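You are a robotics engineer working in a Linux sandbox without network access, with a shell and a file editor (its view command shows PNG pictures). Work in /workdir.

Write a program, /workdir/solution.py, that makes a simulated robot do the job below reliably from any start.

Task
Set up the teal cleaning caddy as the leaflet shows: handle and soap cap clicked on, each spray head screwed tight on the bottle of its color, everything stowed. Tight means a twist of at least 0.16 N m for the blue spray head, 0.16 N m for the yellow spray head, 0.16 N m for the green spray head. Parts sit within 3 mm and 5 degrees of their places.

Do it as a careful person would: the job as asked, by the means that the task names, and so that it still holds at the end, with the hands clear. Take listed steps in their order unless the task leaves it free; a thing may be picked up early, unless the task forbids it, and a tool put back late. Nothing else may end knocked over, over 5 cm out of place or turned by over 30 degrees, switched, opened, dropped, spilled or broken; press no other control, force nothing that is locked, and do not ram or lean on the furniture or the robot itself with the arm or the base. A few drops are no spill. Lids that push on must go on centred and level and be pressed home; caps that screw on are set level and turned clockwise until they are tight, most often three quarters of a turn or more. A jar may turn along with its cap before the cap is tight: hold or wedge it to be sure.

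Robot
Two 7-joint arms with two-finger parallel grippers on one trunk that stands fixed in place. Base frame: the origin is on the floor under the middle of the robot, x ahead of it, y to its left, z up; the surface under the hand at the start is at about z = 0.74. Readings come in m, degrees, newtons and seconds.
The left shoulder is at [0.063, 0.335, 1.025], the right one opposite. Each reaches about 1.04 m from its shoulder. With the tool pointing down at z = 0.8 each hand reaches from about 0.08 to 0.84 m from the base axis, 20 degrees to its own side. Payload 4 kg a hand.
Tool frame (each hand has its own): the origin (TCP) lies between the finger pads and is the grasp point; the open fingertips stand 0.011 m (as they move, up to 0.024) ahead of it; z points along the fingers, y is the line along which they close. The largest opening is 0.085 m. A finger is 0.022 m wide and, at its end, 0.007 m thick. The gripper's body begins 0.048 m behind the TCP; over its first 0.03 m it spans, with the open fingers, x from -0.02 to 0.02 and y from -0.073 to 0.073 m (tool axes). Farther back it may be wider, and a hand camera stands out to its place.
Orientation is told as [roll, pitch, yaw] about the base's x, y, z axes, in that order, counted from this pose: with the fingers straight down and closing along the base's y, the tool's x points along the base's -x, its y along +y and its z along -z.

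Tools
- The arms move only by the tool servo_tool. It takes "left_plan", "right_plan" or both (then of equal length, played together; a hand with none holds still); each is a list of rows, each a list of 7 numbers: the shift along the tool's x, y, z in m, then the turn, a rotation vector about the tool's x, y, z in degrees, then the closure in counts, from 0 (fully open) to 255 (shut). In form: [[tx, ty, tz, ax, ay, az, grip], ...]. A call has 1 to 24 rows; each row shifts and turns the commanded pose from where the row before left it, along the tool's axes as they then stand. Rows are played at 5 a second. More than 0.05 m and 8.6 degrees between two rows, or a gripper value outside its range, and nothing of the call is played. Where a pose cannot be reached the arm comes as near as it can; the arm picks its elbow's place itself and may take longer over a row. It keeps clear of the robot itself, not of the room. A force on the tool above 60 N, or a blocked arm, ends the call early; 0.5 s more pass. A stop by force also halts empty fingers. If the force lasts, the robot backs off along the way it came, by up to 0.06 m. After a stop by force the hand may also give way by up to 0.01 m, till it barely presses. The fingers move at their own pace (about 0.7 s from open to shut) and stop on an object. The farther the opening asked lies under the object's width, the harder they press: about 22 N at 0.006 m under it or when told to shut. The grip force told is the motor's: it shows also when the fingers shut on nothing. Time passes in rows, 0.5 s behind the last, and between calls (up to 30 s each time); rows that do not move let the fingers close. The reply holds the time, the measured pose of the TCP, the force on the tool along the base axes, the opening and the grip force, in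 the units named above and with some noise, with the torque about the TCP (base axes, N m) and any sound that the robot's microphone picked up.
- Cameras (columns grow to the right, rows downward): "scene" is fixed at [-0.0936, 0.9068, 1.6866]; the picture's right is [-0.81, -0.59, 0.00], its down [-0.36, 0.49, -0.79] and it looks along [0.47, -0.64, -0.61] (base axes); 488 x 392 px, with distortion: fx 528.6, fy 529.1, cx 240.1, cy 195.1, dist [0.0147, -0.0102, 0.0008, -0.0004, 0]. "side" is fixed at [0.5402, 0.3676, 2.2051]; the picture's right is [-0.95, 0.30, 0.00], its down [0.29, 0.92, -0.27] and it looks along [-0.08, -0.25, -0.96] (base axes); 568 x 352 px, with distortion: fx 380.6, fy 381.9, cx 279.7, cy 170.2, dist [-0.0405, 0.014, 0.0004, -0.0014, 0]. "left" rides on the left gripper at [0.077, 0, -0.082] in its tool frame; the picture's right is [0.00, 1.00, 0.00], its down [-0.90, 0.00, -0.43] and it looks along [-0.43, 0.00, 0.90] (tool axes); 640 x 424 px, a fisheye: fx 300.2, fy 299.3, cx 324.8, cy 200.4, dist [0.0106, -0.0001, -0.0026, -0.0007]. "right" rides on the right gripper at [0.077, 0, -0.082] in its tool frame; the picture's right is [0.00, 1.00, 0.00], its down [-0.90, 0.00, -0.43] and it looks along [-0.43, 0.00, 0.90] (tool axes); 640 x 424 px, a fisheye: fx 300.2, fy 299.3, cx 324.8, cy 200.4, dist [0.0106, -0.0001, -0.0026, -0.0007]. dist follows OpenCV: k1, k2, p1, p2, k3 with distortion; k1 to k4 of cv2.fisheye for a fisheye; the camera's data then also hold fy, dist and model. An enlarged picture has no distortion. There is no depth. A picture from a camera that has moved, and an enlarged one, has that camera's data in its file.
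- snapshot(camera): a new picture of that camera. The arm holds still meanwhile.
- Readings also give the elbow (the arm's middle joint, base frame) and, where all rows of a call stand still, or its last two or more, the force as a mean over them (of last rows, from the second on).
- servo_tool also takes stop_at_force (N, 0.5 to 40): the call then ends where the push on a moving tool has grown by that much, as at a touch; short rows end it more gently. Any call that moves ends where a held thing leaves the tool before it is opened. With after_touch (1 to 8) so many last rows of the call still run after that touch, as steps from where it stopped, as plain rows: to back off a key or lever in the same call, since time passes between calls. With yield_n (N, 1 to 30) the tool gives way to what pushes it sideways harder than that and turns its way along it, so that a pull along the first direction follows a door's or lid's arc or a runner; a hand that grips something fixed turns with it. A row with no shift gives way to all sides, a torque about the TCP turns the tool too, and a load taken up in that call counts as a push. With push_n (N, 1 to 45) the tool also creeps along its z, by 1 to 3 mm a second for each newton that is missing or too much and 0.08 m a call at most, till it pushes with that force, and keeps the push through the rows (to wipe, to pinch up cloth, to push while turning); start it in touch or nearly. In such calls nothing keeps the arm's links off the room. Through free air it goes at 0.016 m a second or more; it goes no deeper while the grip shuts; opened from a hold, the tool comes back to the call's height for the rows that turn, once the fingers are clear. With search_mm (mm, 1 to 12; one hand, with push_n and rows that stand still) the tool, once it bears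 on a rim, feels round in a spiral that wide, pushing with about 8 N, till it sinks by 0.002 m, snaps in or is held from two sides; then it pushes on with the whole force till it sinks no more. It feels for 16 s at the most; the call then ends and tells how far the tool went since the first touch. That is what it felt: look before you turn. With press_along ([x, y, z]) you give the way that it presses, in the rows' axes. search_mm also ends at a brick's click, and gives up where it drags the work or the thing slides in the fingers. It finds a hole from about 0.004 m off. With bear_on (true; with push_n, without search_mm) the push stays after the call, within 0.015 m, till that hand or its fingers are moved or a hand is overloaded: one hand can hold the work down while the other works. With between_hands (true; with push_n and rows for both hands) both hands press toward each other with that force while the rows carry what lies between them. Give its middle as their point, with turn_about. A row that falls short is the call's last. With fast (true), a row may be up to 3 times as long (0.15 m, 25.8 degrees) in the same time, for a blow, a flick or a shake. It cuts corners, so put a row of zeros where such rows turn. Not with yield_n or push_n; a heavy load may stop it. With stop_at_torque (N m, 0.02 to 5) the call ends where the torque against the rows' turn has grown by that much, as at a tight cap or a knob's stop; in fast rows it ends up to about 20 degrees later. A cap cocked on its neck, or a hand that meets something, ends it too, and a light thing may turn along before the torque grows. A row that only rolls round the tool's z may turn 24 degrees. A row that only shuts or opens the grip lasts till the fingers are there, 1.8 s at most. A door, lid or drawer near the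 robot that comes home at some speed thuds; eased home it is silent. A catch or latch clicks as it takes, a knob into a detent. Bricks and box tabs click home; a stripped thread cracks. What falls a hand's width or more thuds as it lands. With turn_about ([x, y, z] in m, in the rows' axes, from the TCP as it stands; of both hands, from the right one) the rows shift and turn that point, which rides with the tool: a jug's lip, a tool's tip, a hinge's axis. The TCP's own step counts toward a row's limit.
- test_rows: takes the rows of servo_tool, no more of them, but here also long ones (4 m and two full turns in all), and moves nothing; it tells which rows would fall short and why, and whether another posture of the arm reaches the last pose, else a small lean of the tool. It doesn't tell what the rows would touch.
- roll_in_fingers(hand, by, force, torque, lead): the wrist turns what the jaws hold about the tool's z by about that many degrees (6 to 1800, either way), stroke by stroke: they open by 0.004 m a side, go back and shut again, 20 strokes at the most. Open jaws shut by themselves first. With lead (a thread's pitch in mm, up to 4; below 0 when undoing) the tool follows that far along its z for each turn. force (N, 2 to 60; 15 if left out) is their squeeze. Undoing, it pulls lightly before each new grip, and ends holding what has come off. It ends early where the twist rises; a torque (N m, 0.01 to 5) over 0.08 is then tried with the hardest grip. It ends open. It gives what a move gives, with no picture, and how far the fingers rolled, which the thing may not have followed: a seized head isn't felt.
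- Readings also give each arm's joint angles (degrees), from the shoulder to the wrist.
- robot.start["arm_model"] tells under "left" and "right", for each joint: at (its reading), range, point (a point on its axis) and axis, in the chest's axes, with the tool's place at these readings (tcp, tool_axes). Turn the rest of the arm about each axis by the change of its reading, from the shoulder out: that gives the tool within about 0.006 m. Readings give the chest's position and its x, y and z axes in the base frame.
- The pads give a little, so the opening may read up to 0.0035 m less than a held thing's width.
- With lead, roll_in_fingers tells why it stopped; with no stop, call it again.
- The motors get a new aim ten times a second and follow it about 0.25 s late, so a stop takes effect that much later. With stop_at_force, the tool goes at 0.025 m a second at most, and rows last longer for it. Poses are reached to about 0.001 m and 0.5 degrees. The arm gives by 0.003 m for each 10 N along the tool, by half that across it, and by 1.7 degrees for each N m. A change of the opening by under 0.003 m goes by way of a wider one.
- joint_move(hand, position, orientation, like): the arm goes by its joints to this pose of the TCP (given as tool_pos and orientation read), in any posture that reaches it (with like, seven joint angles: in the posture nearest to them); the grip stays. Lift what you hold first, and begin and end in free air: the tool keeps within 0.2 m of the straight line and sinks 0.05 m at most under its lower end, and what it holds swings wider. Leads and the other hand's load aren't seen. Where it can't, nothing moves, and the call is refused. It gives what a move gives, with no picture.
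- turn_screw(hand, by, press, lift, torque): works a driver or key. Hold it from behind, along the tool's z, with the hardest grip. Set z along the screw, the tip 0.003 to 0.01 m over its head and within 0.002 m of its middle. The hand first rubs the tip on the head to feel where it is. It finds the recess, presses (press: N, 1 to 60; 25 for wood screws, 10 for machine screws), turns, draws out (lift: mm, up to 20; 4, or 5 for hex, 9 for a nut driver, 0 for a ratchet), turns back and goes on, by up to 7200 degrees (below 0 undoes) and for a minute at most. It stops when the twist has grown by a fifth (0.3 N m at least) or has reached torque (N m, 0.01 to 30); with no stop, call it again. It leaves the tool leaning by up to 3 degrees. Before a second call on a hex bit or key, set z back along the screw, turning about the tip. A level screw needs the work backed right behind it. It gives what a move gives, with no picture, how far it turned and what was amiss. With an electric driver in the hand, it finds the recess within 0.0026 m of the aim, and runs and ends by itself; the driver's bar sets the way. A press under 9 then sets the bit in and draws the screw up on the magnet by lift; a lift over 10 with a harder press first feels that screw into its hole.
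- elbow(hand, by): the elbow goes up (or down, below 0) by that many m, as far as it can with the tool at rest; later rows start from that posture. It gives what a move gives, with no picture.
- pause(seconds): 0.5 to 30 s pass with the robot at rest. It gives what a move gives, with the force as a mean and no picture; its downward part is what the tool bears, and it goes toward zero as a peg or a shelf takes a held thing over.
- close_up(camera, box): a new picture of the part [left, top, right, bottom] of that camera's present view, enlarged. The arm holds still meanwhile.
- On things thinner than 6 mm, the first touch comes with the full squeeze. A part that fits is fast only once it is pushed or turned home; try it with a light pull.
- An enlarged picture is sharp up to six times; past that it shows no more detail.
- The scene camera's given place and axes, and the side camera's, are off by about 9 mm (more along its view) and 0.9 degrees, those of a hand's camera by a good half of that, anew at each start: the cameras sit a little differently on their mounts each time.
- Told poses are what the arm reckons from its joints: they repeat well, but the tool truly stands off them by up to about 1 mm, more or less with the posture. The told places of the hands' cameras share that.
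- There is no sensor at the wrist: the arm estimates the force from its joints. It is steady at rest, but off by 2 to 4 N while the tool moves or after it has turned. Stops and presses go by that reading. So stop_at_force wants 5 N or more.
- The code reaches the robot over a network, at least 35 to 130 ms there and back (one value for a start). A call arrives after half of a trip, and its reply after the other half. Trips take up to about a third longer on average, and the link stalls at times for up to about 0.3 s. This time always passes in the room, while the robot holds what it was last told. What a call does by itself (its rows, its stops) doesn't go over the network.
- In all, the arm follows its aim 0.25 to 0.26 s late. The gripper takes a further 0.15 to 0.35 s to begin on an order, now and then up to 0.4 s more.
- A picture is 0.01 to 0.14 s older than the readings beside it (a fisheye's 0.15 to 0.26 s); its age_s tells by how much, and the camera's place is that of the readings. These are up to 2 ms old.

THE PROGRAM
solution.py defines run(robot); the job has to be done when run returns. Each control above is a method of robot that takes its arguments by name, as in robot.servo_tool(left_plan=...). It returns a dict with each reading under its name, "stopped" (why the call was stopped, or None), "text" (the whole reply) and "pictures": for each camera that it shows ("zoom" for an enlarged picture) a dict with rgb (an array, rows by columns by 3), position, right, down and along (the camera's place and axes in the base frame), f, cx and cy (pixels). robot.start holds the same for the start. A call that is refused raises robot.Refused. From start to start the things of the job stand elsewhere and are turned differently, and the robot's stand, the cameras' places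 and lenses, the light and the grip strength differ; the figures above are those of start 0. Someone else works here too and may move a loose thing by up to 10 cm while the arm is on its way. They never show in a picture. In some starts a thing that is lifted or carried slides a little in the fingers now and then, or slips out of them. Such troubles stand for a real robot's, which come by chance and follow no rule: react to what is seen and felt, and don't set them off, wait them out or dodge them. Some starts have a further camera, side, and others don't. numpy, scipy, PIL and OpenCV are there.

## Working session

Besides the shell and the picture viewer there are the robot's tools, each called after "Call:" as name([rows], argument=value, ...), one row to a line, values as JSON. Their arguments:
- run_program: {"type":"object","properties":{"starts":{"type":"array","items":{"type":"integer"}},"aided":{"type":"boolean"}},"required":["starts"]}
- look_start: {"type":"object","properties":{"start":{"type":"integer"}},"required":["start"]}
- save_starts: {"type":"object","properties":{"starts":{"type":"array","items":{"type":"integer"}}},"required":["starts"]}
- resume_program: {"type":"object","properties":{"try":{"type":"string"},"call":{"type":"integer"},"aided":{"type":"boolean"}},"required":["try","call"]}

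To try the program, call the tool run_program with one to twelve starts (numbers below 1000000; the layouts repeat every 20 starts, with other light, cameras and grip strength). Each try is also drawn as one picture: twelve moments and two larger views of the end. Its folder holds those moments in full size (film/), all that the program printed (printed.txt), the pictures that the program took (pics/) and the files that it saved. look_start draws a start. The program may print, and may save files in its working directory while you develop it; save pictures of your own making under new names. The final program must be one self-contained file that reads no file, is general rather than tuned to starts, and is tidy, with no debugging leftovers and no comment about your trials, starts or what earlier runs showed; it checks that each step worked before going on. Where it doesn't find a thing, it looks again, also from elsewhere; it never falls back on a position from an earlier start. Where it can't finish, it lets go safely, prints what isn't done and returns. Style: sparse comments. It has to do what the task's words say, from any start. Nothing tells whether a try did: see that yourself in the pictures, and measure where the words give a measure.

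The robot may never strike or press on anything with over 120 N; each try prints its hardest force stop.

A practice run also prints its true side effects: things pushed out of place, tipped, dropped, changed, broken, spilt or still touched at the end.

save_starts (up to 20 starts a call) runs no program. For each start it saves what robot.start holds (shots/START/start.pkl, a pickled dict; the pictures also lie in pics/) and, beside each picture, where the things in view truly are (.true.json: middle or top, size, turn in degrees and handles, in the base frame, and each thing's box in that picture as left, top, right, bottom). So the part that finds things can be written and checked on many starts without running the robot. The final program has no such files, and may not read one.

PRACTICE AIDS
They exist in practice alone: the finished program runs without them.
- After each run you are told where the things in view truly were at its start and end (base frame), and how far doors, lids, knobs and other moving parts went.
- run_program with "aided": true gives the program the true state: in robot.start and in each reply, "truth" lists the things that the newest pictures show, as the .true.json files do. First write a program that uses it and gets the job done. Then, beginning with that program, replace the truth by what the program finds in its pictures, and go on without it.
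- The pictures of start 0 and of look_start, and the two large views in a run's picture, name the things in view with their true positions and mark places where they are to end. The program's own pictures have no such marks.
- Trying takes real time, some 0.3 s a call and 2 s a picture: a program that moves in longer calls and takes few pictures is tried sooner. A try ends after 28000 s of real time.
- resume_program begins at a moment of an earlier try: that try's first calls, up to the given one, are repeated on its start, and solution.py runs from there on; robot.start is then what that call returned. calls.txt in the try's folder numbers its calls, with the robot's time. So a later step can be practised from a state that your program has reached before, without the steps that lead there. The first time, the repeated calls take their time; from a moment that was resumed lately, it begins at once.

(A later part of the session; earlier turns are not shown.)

```bash
cd /workdir; sed -n 420,560p src/f_job.py; cat src/e_scene.py
```

```text
        The head is tight when it has sunk by the thread's depth and bears the twist."""
        scene, place = self.scene, place_of(name)
        head, bottle = scene.things[name], scene.things[place.host]
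        plan, (low, high) = plan_turning(self.hands, head, bottle, scene.obstacles(head))[1] or (None, (0, 0))
        hand, touch = self.take(head, plan), (bottle.pose @ place.seat)[2, 3]
        well = scene.things["caddy"].pose @ place_of(bottle.name).seat
        outward, last = np.clip(0, low, high), np.clip(0, low, max(low, high - 45))

        def turn(end, force=0, rise=0.0, **options):
            axis = raised(bottle.pose, head.place[2] - bottle.place[2] + rise) @ spin(-90)
            return self.stroke(hand, axis, nozzle_turn(head, bottle), end, force, **options)

        def wind_to(end):
            height = head.place[2]
            scene.shift(bottle, well)
            turn(end, rise=0.004, fast=True)
            head.pose = raised(head.pose, height - head.place[2])

        worth_it = high - low >= 60 or abs(nozzle_turn(head, bottle) - outward) < 10
        turn(high if worth_it else outward, fast=True)
        owed, push, tight = 840, FIRM_PUSH, False
        for _ in range(80 * worth_it):
            depth, now = touch - head.place[2], nozzle_turn(head, bottle)
            if owed <= 0:
                wind_to(min(high, last + 45))
                turn(nozzle_turn(head, bottle), push)
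                tight = turn(last, push, stop_at_torque=TWIST) and depth > 0.8 * THREAD_DEPTH
                owed, push = 150, push + 2
                if tight or push > FIRM_PUSH + 8:
                    break
            elif now - low < min(45, (high - low) / 2):
                wind_to(high)
            else:
                end = max(low, now - max(owed, 30))
                turn(end, LIGHT_PUSH if owed > 400 and depth < THREAD_DEPTH / 2 else push, fast=True)
                owed -= now - end + 1
        if tight:
            scene.fast.add(name)
            turn(last, FIRM_PUSH, fast=True)
            turn(last)
        if abs(nozzle_turn(head, bottle) - outward) > 3:
            wind_to(outward)
        turn(outward)
        self.release(hand, bottle, raised(place.seat, max(head.place[2] - touch, -THREAD_DEPTH)) @ spin(outward - 90))

    def check(self, name):
        """Looks the finished caddy over from all sides."""
        self.scene.review(self.look_around(self.scene.things[name].place, 4), [])
        self.checked = True

    def search_for(self, name):
        self.find(self.scene.things[name])

    def steps_left(self):
        scene = self.scene
        if not scene.seats:
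            yield from ((self.make_room, name) for name in self.unvetted if not {"caddy", name} & scene.lost)
        for name in ("caddy", *PARTS):
            if name in scene.lost:
                yield self.search_for, name
            elif name == "caddy":
                continue
            elif name in self.hemmed:
                yield self.unhem, name
            elif name not in scene.seats:
                held = any(hand.load is scene.things[name] for hand in self.hands)
                yield self.fit if held or scene.righted(scene.things[name]) is None else self.straighten, name
            elif name not in scene.fast and (name in CLICKING or kind(name) == "head"):
                yield self.click if name in CLICKING else self.tighten, name
        if not self.checked:
            yield self.check, "caddy"

    def can_begin(self, step, name):
        if step in (self.make_room, self.search_for, self.check):
            return True
        host = place_of(name).host
        return not {"caddy", host} & self.scene.lost and (host == "caddy" or host in self.scene.seats)

    def recover(self, step, trouble):
        """Gets the hand free, and seeks what has gone missing."""
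        hand = self.busy
        if hand:
            hand.aim, thing = hand.pose, hand.load
            if thing and (hand.lost_load() or step not in (self.fit, self.make_room)):
                hand.load, hand.grasp, trouble = None, DOWN, Missing(thing)
            if hand.load:
                lift = lift_for(carry(hand.pose, hand.skin), self.obstacles(hand), 0.015)
                hand.move(hand.within_reach(raised(hand.pose, lift + 0.03 * (lift > 0))))
            else:
                if hand.squeeze > 3:
                    hand.jaws(hand.width + 0.012)
                if room(hand.pose, hand.width, self.obstacles(hand), (0,), 0.06) < 0.06:
                    hand.move(hand.within_reach(backed(hand.pose, 0.06)))
        if isinstance(trouble, Missing):
            thing, before = trouble.thing, trouble.thing.middle
            self.find(thing)
            if norm(thing.middle - before) < 0.003:
                self.faint.add(thing.name)

    def empty_hands(self, but=None):
        for hand in self.hands:
            if hand.load and hand.load.name != but:
                with contextlib.suppress(Trouble):
                    self.set_aside(hand)
                if hand.load:
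                    self.lower(hand)

    def work(self):
        """Tries each step a few times. Tells whether any worked."""
        tries, before = collections.Counter(), len(self.scene.seats) + len(self.scene.fast)
        while step := next((s for s in self.steps_left() if tries[s] < MOST_TRIES and self.can_begin(*s)), None):
            tries[step] += {self.fit: 1, self.search_for: 4, self.unhem: 4}.get(step[0], 2)
            try:
                self.empty_hands(but=step[0] == self.fit and step[1])
                step[0](step[1])
            except Trouble as trouble:
                with contextlib.suppress(Trouble):
                    self.recover(step[0], trouble)
            for hand in self.hands:
                if "pop" in hand.sounds:
                    self.scene.fast -= set(CLICKING)
                hand.sounds = ""
        return len(self.scene.seats) + len(self.scene.fast) > before

    def run(self):
        try:
            self.survey()
            for _ in range(3):  # what was hemmed in may be free once the rest is stowed
                if not self.work():
                    break
            self.empty_hands()
            for hand in self.hands:
                self.park(hand)
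        except Trouble as trouble:
            print(f"Stopped: {trouble}.")
        left = [name for _, name in self.steps_left() if name != "caddy"] if self.scene else PARTS
        print(f"Not done: {', '.join(left)}." if left else "The caddy is set up.")


def run(robot):
    Job(robot).run()


# ---------------------------------------------------------------- what is known of the table

PARTS = ("handle", *[f"{c} {part}" for part in ("bottle", "head") for c in COLOURS], "dryer box", "eraser", "soap",
         "soap cap", "bag roll", "brush")
SEARCH_ORDER = ("caddy", "handle", *[f"{c} {part}" for part in ("head", "bottle") for c in COLOURS], "dryer box",
                "soap", "bag roll", "brush", "leaflet", "eraser", "soap cap")
CLICKING, TOPPLING = ("handle", "soap cap"), ("head", "handle")
THREAD_PITCH, THREAD_DEPTH, PLAY = 0.003, 0.006, 0.002
FOUND, THERE = {"soap cap": 0.45}, {"caddy": 0.42}


def usual_stance(name):
    return frame(UP * (TABLE + {"head": 0.12, "handle": 0.006}.get(kind(name), 0)))


def around(spot, reach):
    return spot[0] - reach, spot[0] + reach, spot[1] - reach, spot[1] + reach


def likeliest(thing):
    """Of the poses that look alike, the one that is likeliest or easiest to handle."""
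    pose, middle = thing.pose, thing.middle
    if thing.name == "eraser" and pose[:3, 2] @ (-0.5, 0, 1) < 0 or thing.name == "soap cap" and thing.tilt > 150:
        pose = pose @ turned(np.eye(4), (180, 0, 0), thing.shape.middle)
    lean, _ = lean_and_yaw(pose)
    if norm(lean) < 3:
        return turned(pose, -lean, middle)
    return pose if thing.shape.repeat else pose @ spin(bearing_of(pose[2]))


class Scene:
    """Seats hold, for each part that is in its place, its host and its pose on that. Parts that have
    clicked or are screwed tight are fast. Of lost things the place isn't known."""

    def __init__(self, views):
        self.table = find_table(views)
        (near, right), (far, left) = self.table.shape.corners[:, :2].min(0), self.table.shape.corners[:, :2].max(0)
        self.area = near, far, right, left
        walls = [block((-500, 1500), (1000 * right - 200, 1000 * right - 80), (0, 2000)),
                 block((1000 * far + 20, 1000 * far + 200), 1500, (0, 2000))]
        self.walls = Thing("walls", np.eye(4), Shape(*[Piece("any", w, True) for w in walls], spacing=0.5))
        self.things = {name: Thing(name, np.eye(4)) for name in SHAPES}
        self.seats, self.racked, self.fast, self.lost = {}, {}, set(), set(SHAPES)
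        for view in views:
            self.bound(view)

    def bound(self, view):
        view.off_table = ~view.covered(self.table)
        return view

    def others(self, *but):
        gone = [thing for name in self.lost for thing in (self.things[name], *self.riders(self.things[name]))]
        return [thing for thing in self.things.values() if thing not in (*but, *gone)]

    def obstacles(self, *but):
        return self.others(*but) + [self.walls]

    def relief(self, *but):
        return Relief(self.others(*but), self.area)

    def foresee(self, thing):
        """The thing's host and the obstacles, as they will stand when its turn comes."""
        later = {"caddy": self.things["caddy"]}
        for name in PARTS[:PARTS.index(thing.name)]:
            place = place_of(name)
            later[name] = Thing(name, later[place.host].pose @ place.seat @ spin(-90 * (kind(name) == "head")))
        return later[place_of(thing.name).host], [later.get(other.name, other) for other in self.obstacles(thing)]

    def riders(self, host):
        direct = [self.things[name] for name, (on, _) in self.seats.items() if on is host]
        return direct + [rider for thing in direct for rider in self.riders(thing)]

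    def seat(self, thing, host, seat):
        self.seats[thing.name] = host, seat
        self.shift(thing, host.pose @ seat)

    def shift(self, thing, pose):
        """Moves a thing with all that sits on it."""
        for rider in self.riders(thing):
            rider.pose = pose @ inv(thing.pose) @ rider.pose
        thing.pose = pose
        if thing.name in self.seats:
            host = self.seats[thing.name][0]
            self.seats[thing.name] = host, inv(host.pose) @ pose

    def add_racks(self):
        """Places the stand and the holder by the parts that they hold."""
        heads = [thing for thing in self.others() if kind(thing.name) == "head"]
        racks = {"holder": ([self.things["handle"]], raised(self.things["handle"].pose, -0.006))}
        if len(heads) > 1:
            middle, along = np.mean([head.place for head in heads], axis=0), heads[-1].place - heads[0].place
            racks["stand"] = heads, frame((*middle[:2], TABLE), (0, 0, bearing_of(along) + 90))
        for name, (parts, pose) in racks.items():
            self.things[name].pose = pose
            self.lost.discard(name)
            self.racked.update({part.name: (self.things[name], inv(part.pose) @ pose) for part in parts})

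    def note(self, thing, pose):
        """Takes in where a thing was found, and whether that is its place."""
        name = thing.name
        self.lost.discard(name)
        self.seats.pop(name, None)
        self.shift(thing, pose)
        if name in self.racked and thing.tilt < 1 and abs(thing.place[2] - usual_stance(name)[2, 3]) < 0.003:
            rack, beneath = self.racked[name]
            rack.pose = pose @ beneath
        if name in PARTS:
            place, screws = place_of(name), kind(name) == "head"
            off = inv(self.things[place.host].pose @ place.seat) @ pose
            (x, y, height), yaw = off[:3, 3], bearing_of(off[:, 0]) * bool(thing.shape.repeat)
            square = thing.shape.repeat != 180 or abs(off[1, 0]) < 0.12
            if np.hypot(x, y) < 0.005 and -0.01 < height < (0.008 if name in CLICKING else 0.005) and thing.tilt < 6 and square:
                x, y = np.array([x, y]) * PLAY / max(np.hypot(x, y), PLAY)
                self.seat(thing, self.things[place.host], place.seat @ frame((x, y, height * screws), (0, 0, yaw)))
            if name not in self.seats or height > 0.0025 - THREAD_DEPTH * screws:
                self.fast.discard(name)

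    def seek(self, name, area, views, anyhow=False):
        """Seeks a thing that stands as usual; with anyhow, also where it was, in its place, or fallen."""
        thing, finds = self.things[name], []
        self.lost.add(name)
        others = self.others()

        def try_at(pose, bonus):
            twin = Thing(name, pose)
            beside = others + [Thing(r.name, pose @ inv(thing.pose) @ r.pose) for r in self.riders(thing)]
            adjust(views, {twin: resting(twin)}, beside)
            finds.append((twin, support(twin, views, beside)[0] + bonus))

        if anyhow and thing.tilt < 1:
            try_at(thing.pose, 0.06)
        if anyhow and name in PARTS:
            try_at(self.things[place_of(name).host].pose @ place_of(name).seat, 0.06)
        if max((score for _, score in finds), default=0) < 0.55:
            finds.append(search(name, usual_stance(name), area, views, others))
            if finds[-1][0] and self.riders(thing):
                try_at(finds[-1][0].pose, 0)
            if anyhow and name in PARTS:
                fallen, score = search_fallen(name, area, views, others)
                finds.append((fallen and Thing(name, likeliest(fallen)), score - 0.05))
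        found, score = max(finds, key=lambda find: find[1])
        if score >= FOUND.get(name, 0.36):
            self.note(thing, found.pose)
        return name not in self.lost

    def measure(self, thing, views, least=0.4):
        """Measures a thing where it was last seen. Gives its support, and on how many points."""
        twin, others = Thing(thing.name, thing.pose), self.others(thing)
        adjust(views, {twin: resting(twin)}, others)
        score, count = support(twin, views, others)
        if score >= least and (thing.name not in self.seats or count > 40 and self.off_seat(twin) < 1.5 * PLAY):
            self.shift(thing, twin.pose)
        return score, count

    def off_seat(self, thing):
        place = place_of(thing.name)
        return norm((thing.place - (self.things[place.host].pose @ place.seat)[:3, 3])[:2])

    def review(self, views, loads):
        """Measures all that shows. What ought to show and doesn't is lost; what sits badly isn't in place."""
        for thing in self.others(*loads):
            if thing.name == "caddy" or thing.name in PARTS and not self.riders(thing):
                score, count = self.measure(thing, views)
                if count > 100 and score < 0.22:
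                    self.lost.add(thing.name)
                elif count > 100 and thing.name in self.seats:
                    twin, others = Thing(thing.name, thing.pose), self.others(thing)
                    adjust(views, {twin: unbound(twin)}, others)
                    if support(twin, views, others)[0] > max(score + 0.12, 0.45):
                        self.note(thing, twin.pose)

    def righted(self, thing):
        """For a part that leans in its well, or sits on one that does: its pose when turned upright there."""
        host = place_of(thing.name).host
        well = (self.things["caddy"].pose @ place_of(thing.name if host == "caddy" else host).seat)[:3, 3]
        if 5 < thing.tilt < 35:
            hinge = thing.place + thing.pose[:3, 2] * (TABLE + DECK - thing.place[2]) / thing.pose[2, 2]
            if norm((hinge - well)[:2]) < 0.009:
                return turned(thing.pose, -lean_and_yaw(thing.pose)[0], hinge)
        return None

    def retreats(self, thing):
        """The shifts that take the caddy away from a thing close beside it, the best first."""
        caddy, (near, far, right, left) = self.things["caddy"], self.area
        cargo = [caddy, *self.riders(caddy)]
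        points = np.concatenate([carry(part.pose, part.shape.skin) for part in cargo])
        points, rest = points + 0.02 * UP * (points[:, 2:] < TABLE + 0.02), self.obstacles(*cargo)

        def apart(shift):
            return min(caddy.shape.distance(carry(inv(caddy.pose), carry(thing.pose, thing.shape.skin) - shift)).min(), 0.06)

        beside = (abs(carry(inv(caddy.pose), thing.middle)) > caddy.shape.corners.max(0))[:2].any()
        shifts, now = [], clearance(points, rest, 0.006)
        for way in range(0, 360, 20) if beside and apart(0) < 0.045 else ():
            for length in np.arange(0.01, 0.1, 0.01):
                shift = length * spin(way)[:3, 0]
                free, (x, y, _) = clearance(points + shift, rest, 0.02), (points + shift).T
                if free < min(0.006, now + length / 5) or not (near < x.min() < x.max() < far and right < y.min() < y.max() < left):
                    break
                if apart(shift) > apart(0) + 0.012:
                    shifts.append((apart(shift) + free - length / 10, shift))
        return [shift for _, shift in sorted(shifts, key=lambda option: -option[0])]

    def clearings(self, thing):
        """Poses in which a thing may be left on the table, each with a cost: best standing, else lying
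        with its top toward the robot, at worst as it is. What can't stand goes where both hands reach it."""
        near, far, right, left = self.area
        others = self.others(thing)
        taken = cKDTree(np.concatenate([carry(other.pose, other.shape.skin)[:, :2] for other in others]))
        topples = 60 * (kind(thing.name) in TOPPLING)
        leans = {(0, 0, 0): 2 * topples, (90, 0, 0): 20, (-90, 0, 0): 20, (0, 90, 0): 20 + topples, (0, -90, 0): 20 + topples}
        leans.setdefault(tuple(turn_of(thing.pose)), 150)
        goals = []
        for side in (-0.3, 0, 0.3):
            spots = np.array(list(itertools.product(np.arange(near + 0.08, far - 0.1, 0.02), side + np.arange(-0.14, 0.15, 0.02))))
            free = np.minimum(taken.query(spots)[0], np.minimum(spots[:, 1] - right, left - spots[:, 1]))
            costs = 25 * np.maximum(thing.shape.radius + 0.05 - free, 0) + 4 * abs(spots[:, 0] - 0.5)
            for lean, yaw in itertools.product(leans, range(0, 360, 20)):
                pose = frame((*spots[costs.argmin()], 0), (0, 0, yaw)) @ frame(turn=lean) @ frame(-thing.shape.middle)
                pose = raised(pose, TABLE - carry(pose, thing.shape.corners)[:, 2].min())
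                if clearance(carry(raised(pose, 0.01), thing.shape.skin), others, 0.008) >= 0.008:
                    goals.append((costs.min() + leans[lean] + 3 * pose[0, 2] + topples * abs(pose[1, 3]), pose))
        return goals
```

```bash
cd /workdir; cat src/d_plan.py
```

```text
# ---------------------------------------------------------------- grasps and routes

def from_above(height, cost=0.0, shift=0, turn=0):
    """A grip: a frame at the fingertips, with z back toward the hand and y along the jaws, and its cost."""
    return [(spin(turn) @ frame((shift / 1000, 0, height / 1000)), cost)]


def from_side(height, depth, turns=(0,), rolls=(0, 180), cost=1.5, shift=0):
    side = frame((-depth / 1000, shift / 1000, height / 1000), (0, 90, 0))
    return [(spin(turn) @ side @ spin(roll), cost) for turn in turns for roll in rolls]


GRIPS = {
    "handle": (from_above(139) + from_above(139, 1, 36) + from_above(139, 1, -36)
               + from_side(151.5, 4.5, (90, -90), (90, -90), shift=24)),
    "bottle": from_above(117) + from_side(128, 11) + from_side(75, 13, cost=1.8) + from_side(25, 13, cost=4),
    "head": (from_above(28) + from_above(28, turn=180) + from_side(40, 5) + from_side(47, -15, (180,))
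             + from_side(53, 7, (90, -90), cost=4) + from_side(9, 9, (90, -90), cost=4)
             + from_side(-45, 4, (60, 90, 120, -60, -90, -120), cost=9)),
    "box": (from_above(75) + from_above(85, 0.3) + from_above(76, 0.2, 18) + from_above(76, 0.2, -18)
            + from_above(78, 0.8, turn=90) + from_above(86, 1.1, turn=90) + from_side(80, -15) + from_side(80, 8, (90,))
            + from_side(30, 8, (90,), cost=4)),
    "eraser": (from_above(74, turn=90) + from_above(74, 0.2) + from_above(83, 0.3, turn=90) + from_above(82, 0.6, 12, 90)
               + from_above(82, 0.6, -12, 90) + from_side(78, 6) + from_side(78, -5, (90,)) + from_side(25, 6, cost=4)),
    "soap": from_above(55) + from_above(90, 0.3) + from_side(68, 11) + from_side(20, 11, cost=4),
    "cap": from_above(4) + from_side(14, 8) + from_side(10, 8, rolls=(90, -90), cost=4),
    "roll": from_above(72) + from_above(81, 0.3) + from_side(80, 11) + from_side(25, 11, cost=4),
    "brush": from_above(60) + from_above(80, 0.4) + from_side(74, 11) + from_side(20, 9, cost=4),
}
PITCHES = range(-56, 57, 8)
NOZZLE_SWING = 115
HOVER = 0.025
RETREAT = frame(-0.1 * UP)
CARRYING, ROAMING = (0.83, 0.865, 0.9, 0.93, 0.96, 1.03), (0.955, 1.03, 0.92, 0.89, 0.86)

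Place = collections.namedtuple("Place", "host seat entry")
Plan = collections.namedtuple("Plan", "hand tool grasp width opening")


def kind(name):
    return name.split()[-1]


def place_of(name):
    """Where a part belongs: on what, at which pose on that, and how far above this pose it first meets it."""
    if kind(name) == "head":
        return Place(name.replace("head", "bottle"), frame(UP * 0.127), 0.109)
    if name == "soap cap":
        return Place("soap", frame(UP * 0.090), 0.012)
    x, y = {**ROUND_WELLS, **SQUARE_WELLS}[name][:2]
    return Place("caddy", frame((x / 1000, y / 1000, FLOOR)), 0.056 if name == "handle" else DECK - FLOOR)


def seatings(thing, host):
    """The poses at which the thing may be set in its place, each with a cost."""
    seat = host.pose @ place_of(thing.name).seat
    if kind(thing.name) == "head":
        return [((nozzle / 150) ** 2, seat @ spin(nozzle - 90)) for nozzle in range(-105, 106, 15)]
    return [(0, seat @ spin(turn)) for turn in range(0, 360, thing.shape.repeat or 15)]


def grasp_on(shape, grip, pitch):
    """The tool's pose in the thing's frame, and the thing's width between the pads."""
    skin, lean = carry(inv(grip), shape.skin), np.radians(pitch)
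    bite = min(0.016, skin[:, 2].max() / 2)
    tips = frame(UP * (bite * np.cos(lean) + 0.008 * abs(np.sin(lean)))) @ DOWN @ frame(turn=(0, pitch, 0)) @ frame(UP * bite)
    x, y, z = carry(inv(tips), skin[skin[:, 2] > 0.002]).T
    between = np.sort(y[(abs(x) < 0.011) & (abs(z + 0.0185) < 0.0185)])
    between = min(np.split(between, np.flatnonzero(np.diff(between) > 0.02) + 1), key=lambda part: abs(part.mean()))
    width = np.ptp(between)
    return grip @ tips @ frame((0, between.min() + width / 2, -finger_reach(width))), width


def hand_skin(opening):
    return gripper_shape(round(1000 * min(opening, FULL_OPENING))).skin


def way_out(tool):
    """The way along which an open hand leaves a thing: upward, as far as the lean of the jaws allows."""
    jaws = tool[:3, 1]
    return -tool[:3, 2] if abs(jaws[2]) > 0.7 else unit(UP - jaws[2] * jaws)


def backed(tool, by):
    return frame(by * way_out(tool)) @ tool


def hover_over(thing, tool):
    """How far the hand backs from the pose until its fingertips are clear of the thing."""
    return ((carry(thing.pose, thing.shape.corners) - carry(tool, UP * 0.024)) @ way_out(tool)).max() + HOVER


def lift_for(points, things, wanted=0.002):
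    """How far the points have to rise to be free of the things."""
    return next((rise for rise in np.arange(0, 0.13, 0.004) if clearance(points + UP * rise, things, wanted) >= wanted), 0.13)


def room(tool, opening, things, backs=(0, 0.025, 0.05, 0.085, 0.12, 0.16), enough=0.012):
    """How much room the hand has at that pose and on its way to it."""
    for back in backs:
        enough = clearance(carry(backed(tool, back), hand_skin(opening)), things, enough) if enough > 0 else enough
    return enough


def crowding(free):
    return np.inf if free < 0.0005 else 3 * (1 - free / 0.012) ** 3 + 0.3 * (1 - free / 0.012)


def strain(hand, tool, rise):
    """The cost of reaching a pose and the one that far above it."""
    lean = angle_between(tool[:3, 2], -UP)
    if lean > 100:
        return np.inf
    slack, roll = min(hand.slack(tool), hand.slack(raised(tool, rise))), abs(hand.posture(tool)[2])
    if slack < 0.002 or roll > MOST_ROLL:
        return np.inf
    wrist = (roll / MOST_ROLL) ** 6 + (roll / 400) ** 2 + lean / 120 + (lean / 50) ** 2
    return max(0, 1 - slack / 0.03) ** 2 + wrist + 2 * max(0, -hand.side * tool[1, 3]) + 3 * tool[2, 1] ** 2


def hidden(tool, thing, pose, others):
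    """The share of the thing at that pose which the others hide from the hand's camera."""
    points, eye = carry(pose, thing.shape.points[:40]), carry(tool, CAMERA)
    return (cast(eye, points, others)[0] < norm(points - eye, axis=1) - 0.002).mean()


def cheapest(options, further):
    """The best of the options (cost, choice), with the dearer part of the cost worked out only as needed."""
    best = np.inf, None
    for cost, choice in sorted(options, key=lambda option: option[0]):
        if cost >= best[0]:
            break
        more, result = further(choice)
        best = min(best, (cost + more, result), key=lambda option: option[0])
    return best


def reachings(hand, grasp, goals, entry):
    return [(cost + strain(hand, goal @ grasp, entry + 0.012), goal) for cost, goal in goals]


def best_goal(options, thing, grasp, width, others):
    def further(goal):
        above = raised(goal, 0.03)
        return crowding(room(goal @ grasp, width + 0.002, others)) + hidden(above @ grasp, thing, above, others), goal

    return cheapest(options, further)


def plan_move(hands, thing, goals, entry, lift, others, onward=lambda hand, grasp, width: 0):
    """Chooses the hand and the grasp that take a thing best to one of the goals. Gives the cost with them."""
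    yields = kind(thing.name) == "head" and thing.tilt < 5  # a hanging head turns into line with the jaws
    turns = (0, 12, -12, 24, -24, 35, -35) if yields else np.arange(0, 360, thing.shape.repeat or 15)

    def take(tool, width):
        cost, opening = min((crowding(room(tool, width + play, others)) + cost, min(width + play, FULL_OPENING))
                            for play, cost in ((0.03, 0), (0.012, 0.3)))
        if room(tool, opening, [thing], enough=0.001) < 0.001:
            return np.inf, None
        cost += 4 * sum(gap(tool, tried)[0] < 0.01 and gap(tool, tried)[1] < 20 for tried in thing.failed)
        return cost + hidden(backed(tool, 0.04), thing, thing.pose, others), (tool, opening)

    def complete(choice):
        hand, grasp, width, starts, ends, least = choice
        first, start = cheapest(starts, lambda tool: take(tool, width))
        if not start:
            return np.inf, None
        rest = best_goal(ends, thing, grasp, width, others)[0] + onward(hand, grasp, width)
        return first + rest - least, Plan(hand, start[0], grasp, width, start[1])

    options = []
    for (grip, cost), pitch in itertools.product(GRIPS[kind(thing.name)], PITCHES):
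        grasp, width = grasp_on(thing.shape, grip, pitch)
        tools = [thing.pose @ spin(turn) @ grasp for turn in turns]
        for hand in hands if width < FULL_OPENING - 0.003 else ():
            starts = [(strain(hand, tool, max(lift, 0.04)) + yields * (turn / 25) ** 2, tool) for turn, tool in zip(turns, tools)]
            least = min(cost for cost, _ in starts)
            if np.isfinite(least):
                ends = reachings(hand, grasp, goals, entry)
                least += min((cost for cost, _ in ends), default=np.inf)
                options.append((cost + least, (hand, grasp, width, starts, ends, least)))
    return cheapest(options, complete)


def top_grasps(hand, thing, goals, entry, others):
    """The grasps from above with which the hand could set the thing on one of the goals, each with a cost."""
    options = []
    for (grip, cost), pitch in itertools.product(GRIPS[kind(thing.name)], PITCHES):
        if grip[2, 2] > 0.9:
            grasp, width = grasp_on(thing.shape, grip, pitch)
            cost += best_goal(reachings(hand, grasp, goals, entry), thing, grasp, width, others)[0]
            options += [(cost, (grasp, width))] * bool(np.isfinite(cost))
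    return options


def best_takeover(options, held, held_width):
    """Of these grasps, the one that keeps best clear of the hand that holds the thing."""
    aloft = frame(UP * 2)
    giver = [Thing("hand", aloft @ held, gripper_shape(round(1000 * opening)))
             for opening in (held_width, min(held_width + 0.012, FULL_OPENING))]
    return cheapest(options, lambda choice: (3 * crowding(room(aloft @ choice[0], choice[1] + 0.03, giver)), choice))


def plan_meeting(giver, taker, grasp, relief):
    """The load's pose, low over the table, at which both hands reach it best, each from its own side."""
    load, options = giver.load, []
    points = np.r_[carry(giver.grasp, giver.skin), carry(grasp, hand_skin(0.06))][::5]
    for share, yaw in itertools.product((0.25, 0.5, 0.75), range(0, 360, 15)):
        top = -unit(share * giver.grasp[:3, 2] + (1 - share) * grasp[:3, 2])
        turn = spin(yaw) @ frame(turn=unit(np.cross(top, UP)) * angle_between(top, UP)) @ frame(-load.shape.middle)
        if giver.side * (turn @ grasp - turn @ giver.grasp)[1, 2] > 0.7:
            for x, y in itertools.product((0.44, 0.51, 0.58), np.arange(-0.24, 0.25, 0.08)):
                pose = frame((x, y, 0)) @ turn
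                pose = raised(pose, relief.rise(carry(pose, points)) + 0.005)
                cost = strain(giver, pose @ giver.grasp, 0.03) + strain(taker, pose @ grasp, 0.08)
                cost += strain(giver, pose @ giver.grasp @ RETREAT, 0) / 2 + 4 * gap(pose, load.pose)[0]
                options.append((cost + 20 * relief.fall(carry(pose, load.shape.corners)), pose))
    return cheapest(options, lambda pose: (0, pose))[1]


def grips_flats(grasp):
    """Whether the jaws lie on the flat sides of a head or handle, where it can't roll."""
    return abs(grasp[1, 1]) > 0.9


def way_from_under(points, things):
    """The shortest way, as shifts, to a place where nothing hangs over the points."""
    wanted, steps = min(clearance(points, things, 0.004), 0.004) - 0.0005, np.r_[np.eye(3), -np.eye(3)[:2]].astype(int)

    def free(cell):
        return clearance(points + 0.01 * np.array(cell), things, 0.004) >= wanted

    free, ways = functools.lru_cache(maxsize=None)(free), {(0, 0, 0): []}
    queue = collections.deque(ways)
    while queue and len(ways) < 1500:
        x, y, z = cell = queue.popleft()
        if all(free((x, y, above)) for above in range(z, 20)):
            return ways[cell]
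        for near in map(tuple, cell + steps):
            if near not in ways and free(near):
                ways[near] = ways[cell] + [0.01 * np.array(near)]
                queue.append(near)
    return []


def nozzle_turn(head, bottle):
    """How far the nozzle points away from outward, anticlockwise."""
    return wrap(bearing_of((inv(bottle.pose) @ head.pose)[:, 0]) + 90)


def plan_turning(hands, head, bottle, others):
    """Chooses the grasp that lets the head swing widest about its bottle. Gives it with the swing's ends."""
    now, body = nozzle_turn(head, bottle), head.shape.skin[head.shape.skin[:, 2] > -0.015]
    beside = [thing for thing in others if thing is not bottle]

    def swing(hand, grasp, clear):
        ends = []
        for step in (-5, 5):
            end = now
            while abs(end + step) <= max(NOZZLE_SWING, abs(end)):
                pose = head.pose @ spin(end + step - now)
                if not (hand.reaches(raised(pose @ grasp, 0.005)) and clear(pose)):
                    break
                end += step
            ends.append(end)
        return 60 / (ends[1] - ends[0] + 1) * 4 + max(ends[0], -ends[1], 0) / 20, ends

    def complete(choice):
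        hand, grasp, width, least = choice
        points = np.r_[body, carry(grasp, hand_skin(width))] - 0.006 * UP
        cost, ends = swing(hand, grasp, lambda pose: clearance(carry(pose, points), beside, 0.003) >= 0.003)
        plan = Plan(hand, head.pose @ grasp, grasp, width, width + 0.016)
        return cost - least + crowding(room(plan.tool, plan.opening, others)), (plan, ends)

    options = []
    for hand, turn, pitch in itertools.product(hands, (0, 180), PITCHES):
        grasp, width = grasp_on(head.shape, frame(UP * 0.0205) @ spin(turn), pitch)  # the fingertips bear on the collar
        tool = head.pose @ grasp
        if np.isfinite(strain(hand, tool, 0.04)):
            least = swing(hand, grasp, lambda pose: True)[0]
            options.append((least + abs(pitch) / 30 + 2 * max(0, -hand.side * tool[1, 3]), (hand, grasp, width, least)))
    return cheapest(options, complete)


def facing(target, away, height, bearing):
    """The pose at which the camera looks at the target, along that bearing and from that far off."""
    eye = np.r_[(target - away * spin(bearing)[:3, 0])[:2], height]
    lean = frame(turn=(0, 20 - angle_between(target - eye, -UP), 0))
    return frame(eye, (0, 0, bearing)) @ lean @ DOWN @ frame(-CAMERA)


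class Relief:
    """How high one has to stay over each spot of the table, and how risky a fall would be there."""

    def __init__(self, things, area):
        points, self.area = np.concatenate([carry(thing.pose, thing.shape.skin) for thing in things]), area
        heights = np.full((300, 400), TABLE, np.float32)
        np.maximum.at(heights, self.cells(points), points[:, 2])
        self.heights = cv2.dilate(heights, cv2.getStructuringElement(cv2.MORPH_ELLIPSE, (13, 13))) + 0.027

    @staticmethod
    def cells(points):
        return tuple(np.moveaxis(np.clip((points[..., :2] + (0.1, 1)) / 0.005, 0, (299, 399)).astype(int), -1, 0))

    def rise(self, points):
        return (self.heights[self.cells(points)] - points[..., 2]).max(-1)

    def fall(self, points):
        """How far a thing would fall; near the table's edge that counts as more."""
        (near, far, right, left), (x, y, _) = self.area, points.mean(-2).T
        inside = np.min([x - near, far - x, y - right, left - y], axis=0)
        return points[..., 2].min(-1) - TABLE + 2 * np.maximum(0.12 - inside, 0)


def plan_showing(hand, watcher, relief, others, walls):
    """Where to hold the load, low and upright, and from where the other hand sees it free along the jaws."""
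    load, body, options = hand.load, hand.skin[::3], []
    turns = [spin(turn) @ hand.grasp for turn in range(0, 360, 10)] + [hand.station(0.48, 0, 1, 30)]
    for x, y, turn in itertools.product((0.42, 0.48, 0.55), np.arange(-0.05, 0.32, 0.06), turns):
        tool = turn.copy()
        tool[:2, 3] += (x, y * hand.side) - carry(turn @ inv(hand.grasp), load.shape.middle)[:2]
        tool = raised(tool, relief.rise(carry(tool, body)) + 0.005)
        pose = tool @ inv(hand.grasp)
        cost = strain(hand, tool, 0) + 8 * (1 - abs(tool[1, 1])) + 12 * (turn is turns[-1]) + 3 * gap(hand.aim, tool)[0]
        options.append((cost + 20 * relief.fall(carry(pose, load.shape.corners)), (tool, pose)))

    def sight(pose, eye):
        cluttered = np.isfinite(cast(carry(eye, CAMERA), carry(pose, load.shape.points[:40]), others)[0]).mean()
        return 4 * cluttered + crowding(room(eye, FULL_OPENING, [*others, walls], (0,), 0.037) - 0.025), eye

    def further(choice):
        middle = carry(choice[1], load.shape.middle)
        eyes = [(above, facing(middle, 0.32, middle[2] + above, 90 * hand.side)) for above in (0.1, 0.15, 0.2, 0.25, 0.3)]
        cost, eye = cheapest([(strain(watcher, eye, 0) + 8 * above, eye) for above, eye in eyes], lambda eye: sight(choice[1], eye))
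        return cost, (choice[0], eye)

    choice = cheapest(options, further)[1]
    if not choice:
        raise Trouble(f"no room to look at the {load.name}")
    return choice


def spread(poses, points):
    return np.einsum("nij,pj->npi", poses[:, :3, :3], points, optimize=True) + poses[:, None, :3, 3]


def climb(hand, pose, rise):
    return [hand.within_reach(raised(pose, by)) for by in np.linspace(0, max(rise, 0), int(max(rise, 0) / 0.035) + 2)[1:]]


def low_ways(hand, goal, relief):
    """Ways that keep the load close over what stands on the table, bent round tall things; the lowest first."""
    shift, turn = gap(hand.aim, goal)
    straight = np.array([hand.aim, *hand.glide_round(hand.aim, goal, max(shift, turn / 175, 0.01) / 40)])
    aside, share = np.cross(UP, goal[:3, 3] - hand.aim[:3, 3]), np.linspace(0, 1, len(straight))
    body, load = spread(straight, hand.skin[::3]), spread(straight @ inv(hand.grasp), hand.load.shape.corners)
    turns, ways = [gap(a, b)[1] / 220 for a, b in zip(straight, straight[1:])], []
    bulges = itertools.product((-0.22, -0.16, -0.11, -0.07, -0.035, 0.035, 0.07, 0.11, 0.16, 0.22), (0.3, 0.5, 0.7))
    for bulge, peak in ((0, 0.5), *bulges):
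        if abs(bulge) <= norm(aside):
            offsets = np.outer(np.sin(np.interp(share, (0, peak, 1), (0, np.pi / 2, np.pi))), aside) * bulge / (norm(aside) + 1e-9)
            steps = np.maximum(norm(np.diff(straight[:, :2, 3] + offsets[:, :2], axis=0), axis=1), turns)
            along, heights = np.r_[0, np.cumsum(steps)], straight[:, 2, 3] + relief.rise(body + offsets[:, None])
            heights[[0, -1]] = np.maximum(heights, straight[:, 2, 3])[[0, -1]]
            offsets[:, 2] = (heights - 2 * abs(along - along[:, None])).max(1) - straight[:, 2, 3]
            poses = straight.copy()
            poses[:, :3, 3] += offsets
            ways.append(((relief.fall(load + offsets[:, None])[1:] + 0.03) @ steps, poses, steps))
    for _, poses, steps in sorted(ways, key=lambda way: way[0]):
        rows = np.cumsum(np.hypot(steps, np.diff(poses[:, 2, 3]))) // 0.03
        across = [*poses[1:-1][np.diff(rows) > 0], poses[-1]]
        if min(map(hand.slack, across)) > -0.02:
            down = climb(hand, goal, poses[-1, 2, 3] - goal[2, 3])[-2::-1]
            yield climb(hand, hand.aim, poses[0, 2, 3] - hand.aim[2, 3]), [*map(hand.within_reach, across)], down + [goal]


def level_ways(hand, goal, heights):
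    """Ways that go up, across at one height, and down."""
    body = hand.skin
    for height in heights:
        def up(pose):
            return climb(hand, pose, height - carry(pose, body)[:, 2].min())

        first, last = up(hand.aim), up(goal)[::-1]
        yield first, [up(pose)[-1] for pose in hand.glide_round(first[-1], last[0])], last[1:] + [goal]


def plan_route(hand, goal, things, relief=None):
    """The first way to the goal that is clear and that the arm can follow, else the one with the most room.
    A load goes no higher than it has to, so that it wouldn't fall far."""
    body, best = hand.skin, (0.07, None)
    low = itertools.islice(low_ways(hand, goal, relief), 5) if hand.load and relief else ()
    for legs in itertools.chain(low, level_ways(hand, goal, CARRYING if hand.load else ROAMING)):
        spare, last = 1, hand.aim
        for leg, margin in zip(legs, (0.008, 0.022, 0.008)):
            for pose in leg:
                for between in glide(last, pose, stride=0.015, swing=4) if spare > best[0] else ():
                    wanted = min(margin, 0.4 * gap(between, hand.aim)[0], 0.4 * gap(between, goal)[0])
                    if wanted > 0.002:
                        spare = min(spare, clearance(carry(between, body), things, wanted) / wanted)
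                last = pose
        route = [pose for leg in legs for pose in leg + leg[-1:]][:-1]
        if spare > best[0] + 0.05 and hand.can_follow(route):
            best = spare, route
        if best[0] > 0.95:
            break
    return best[1]
```

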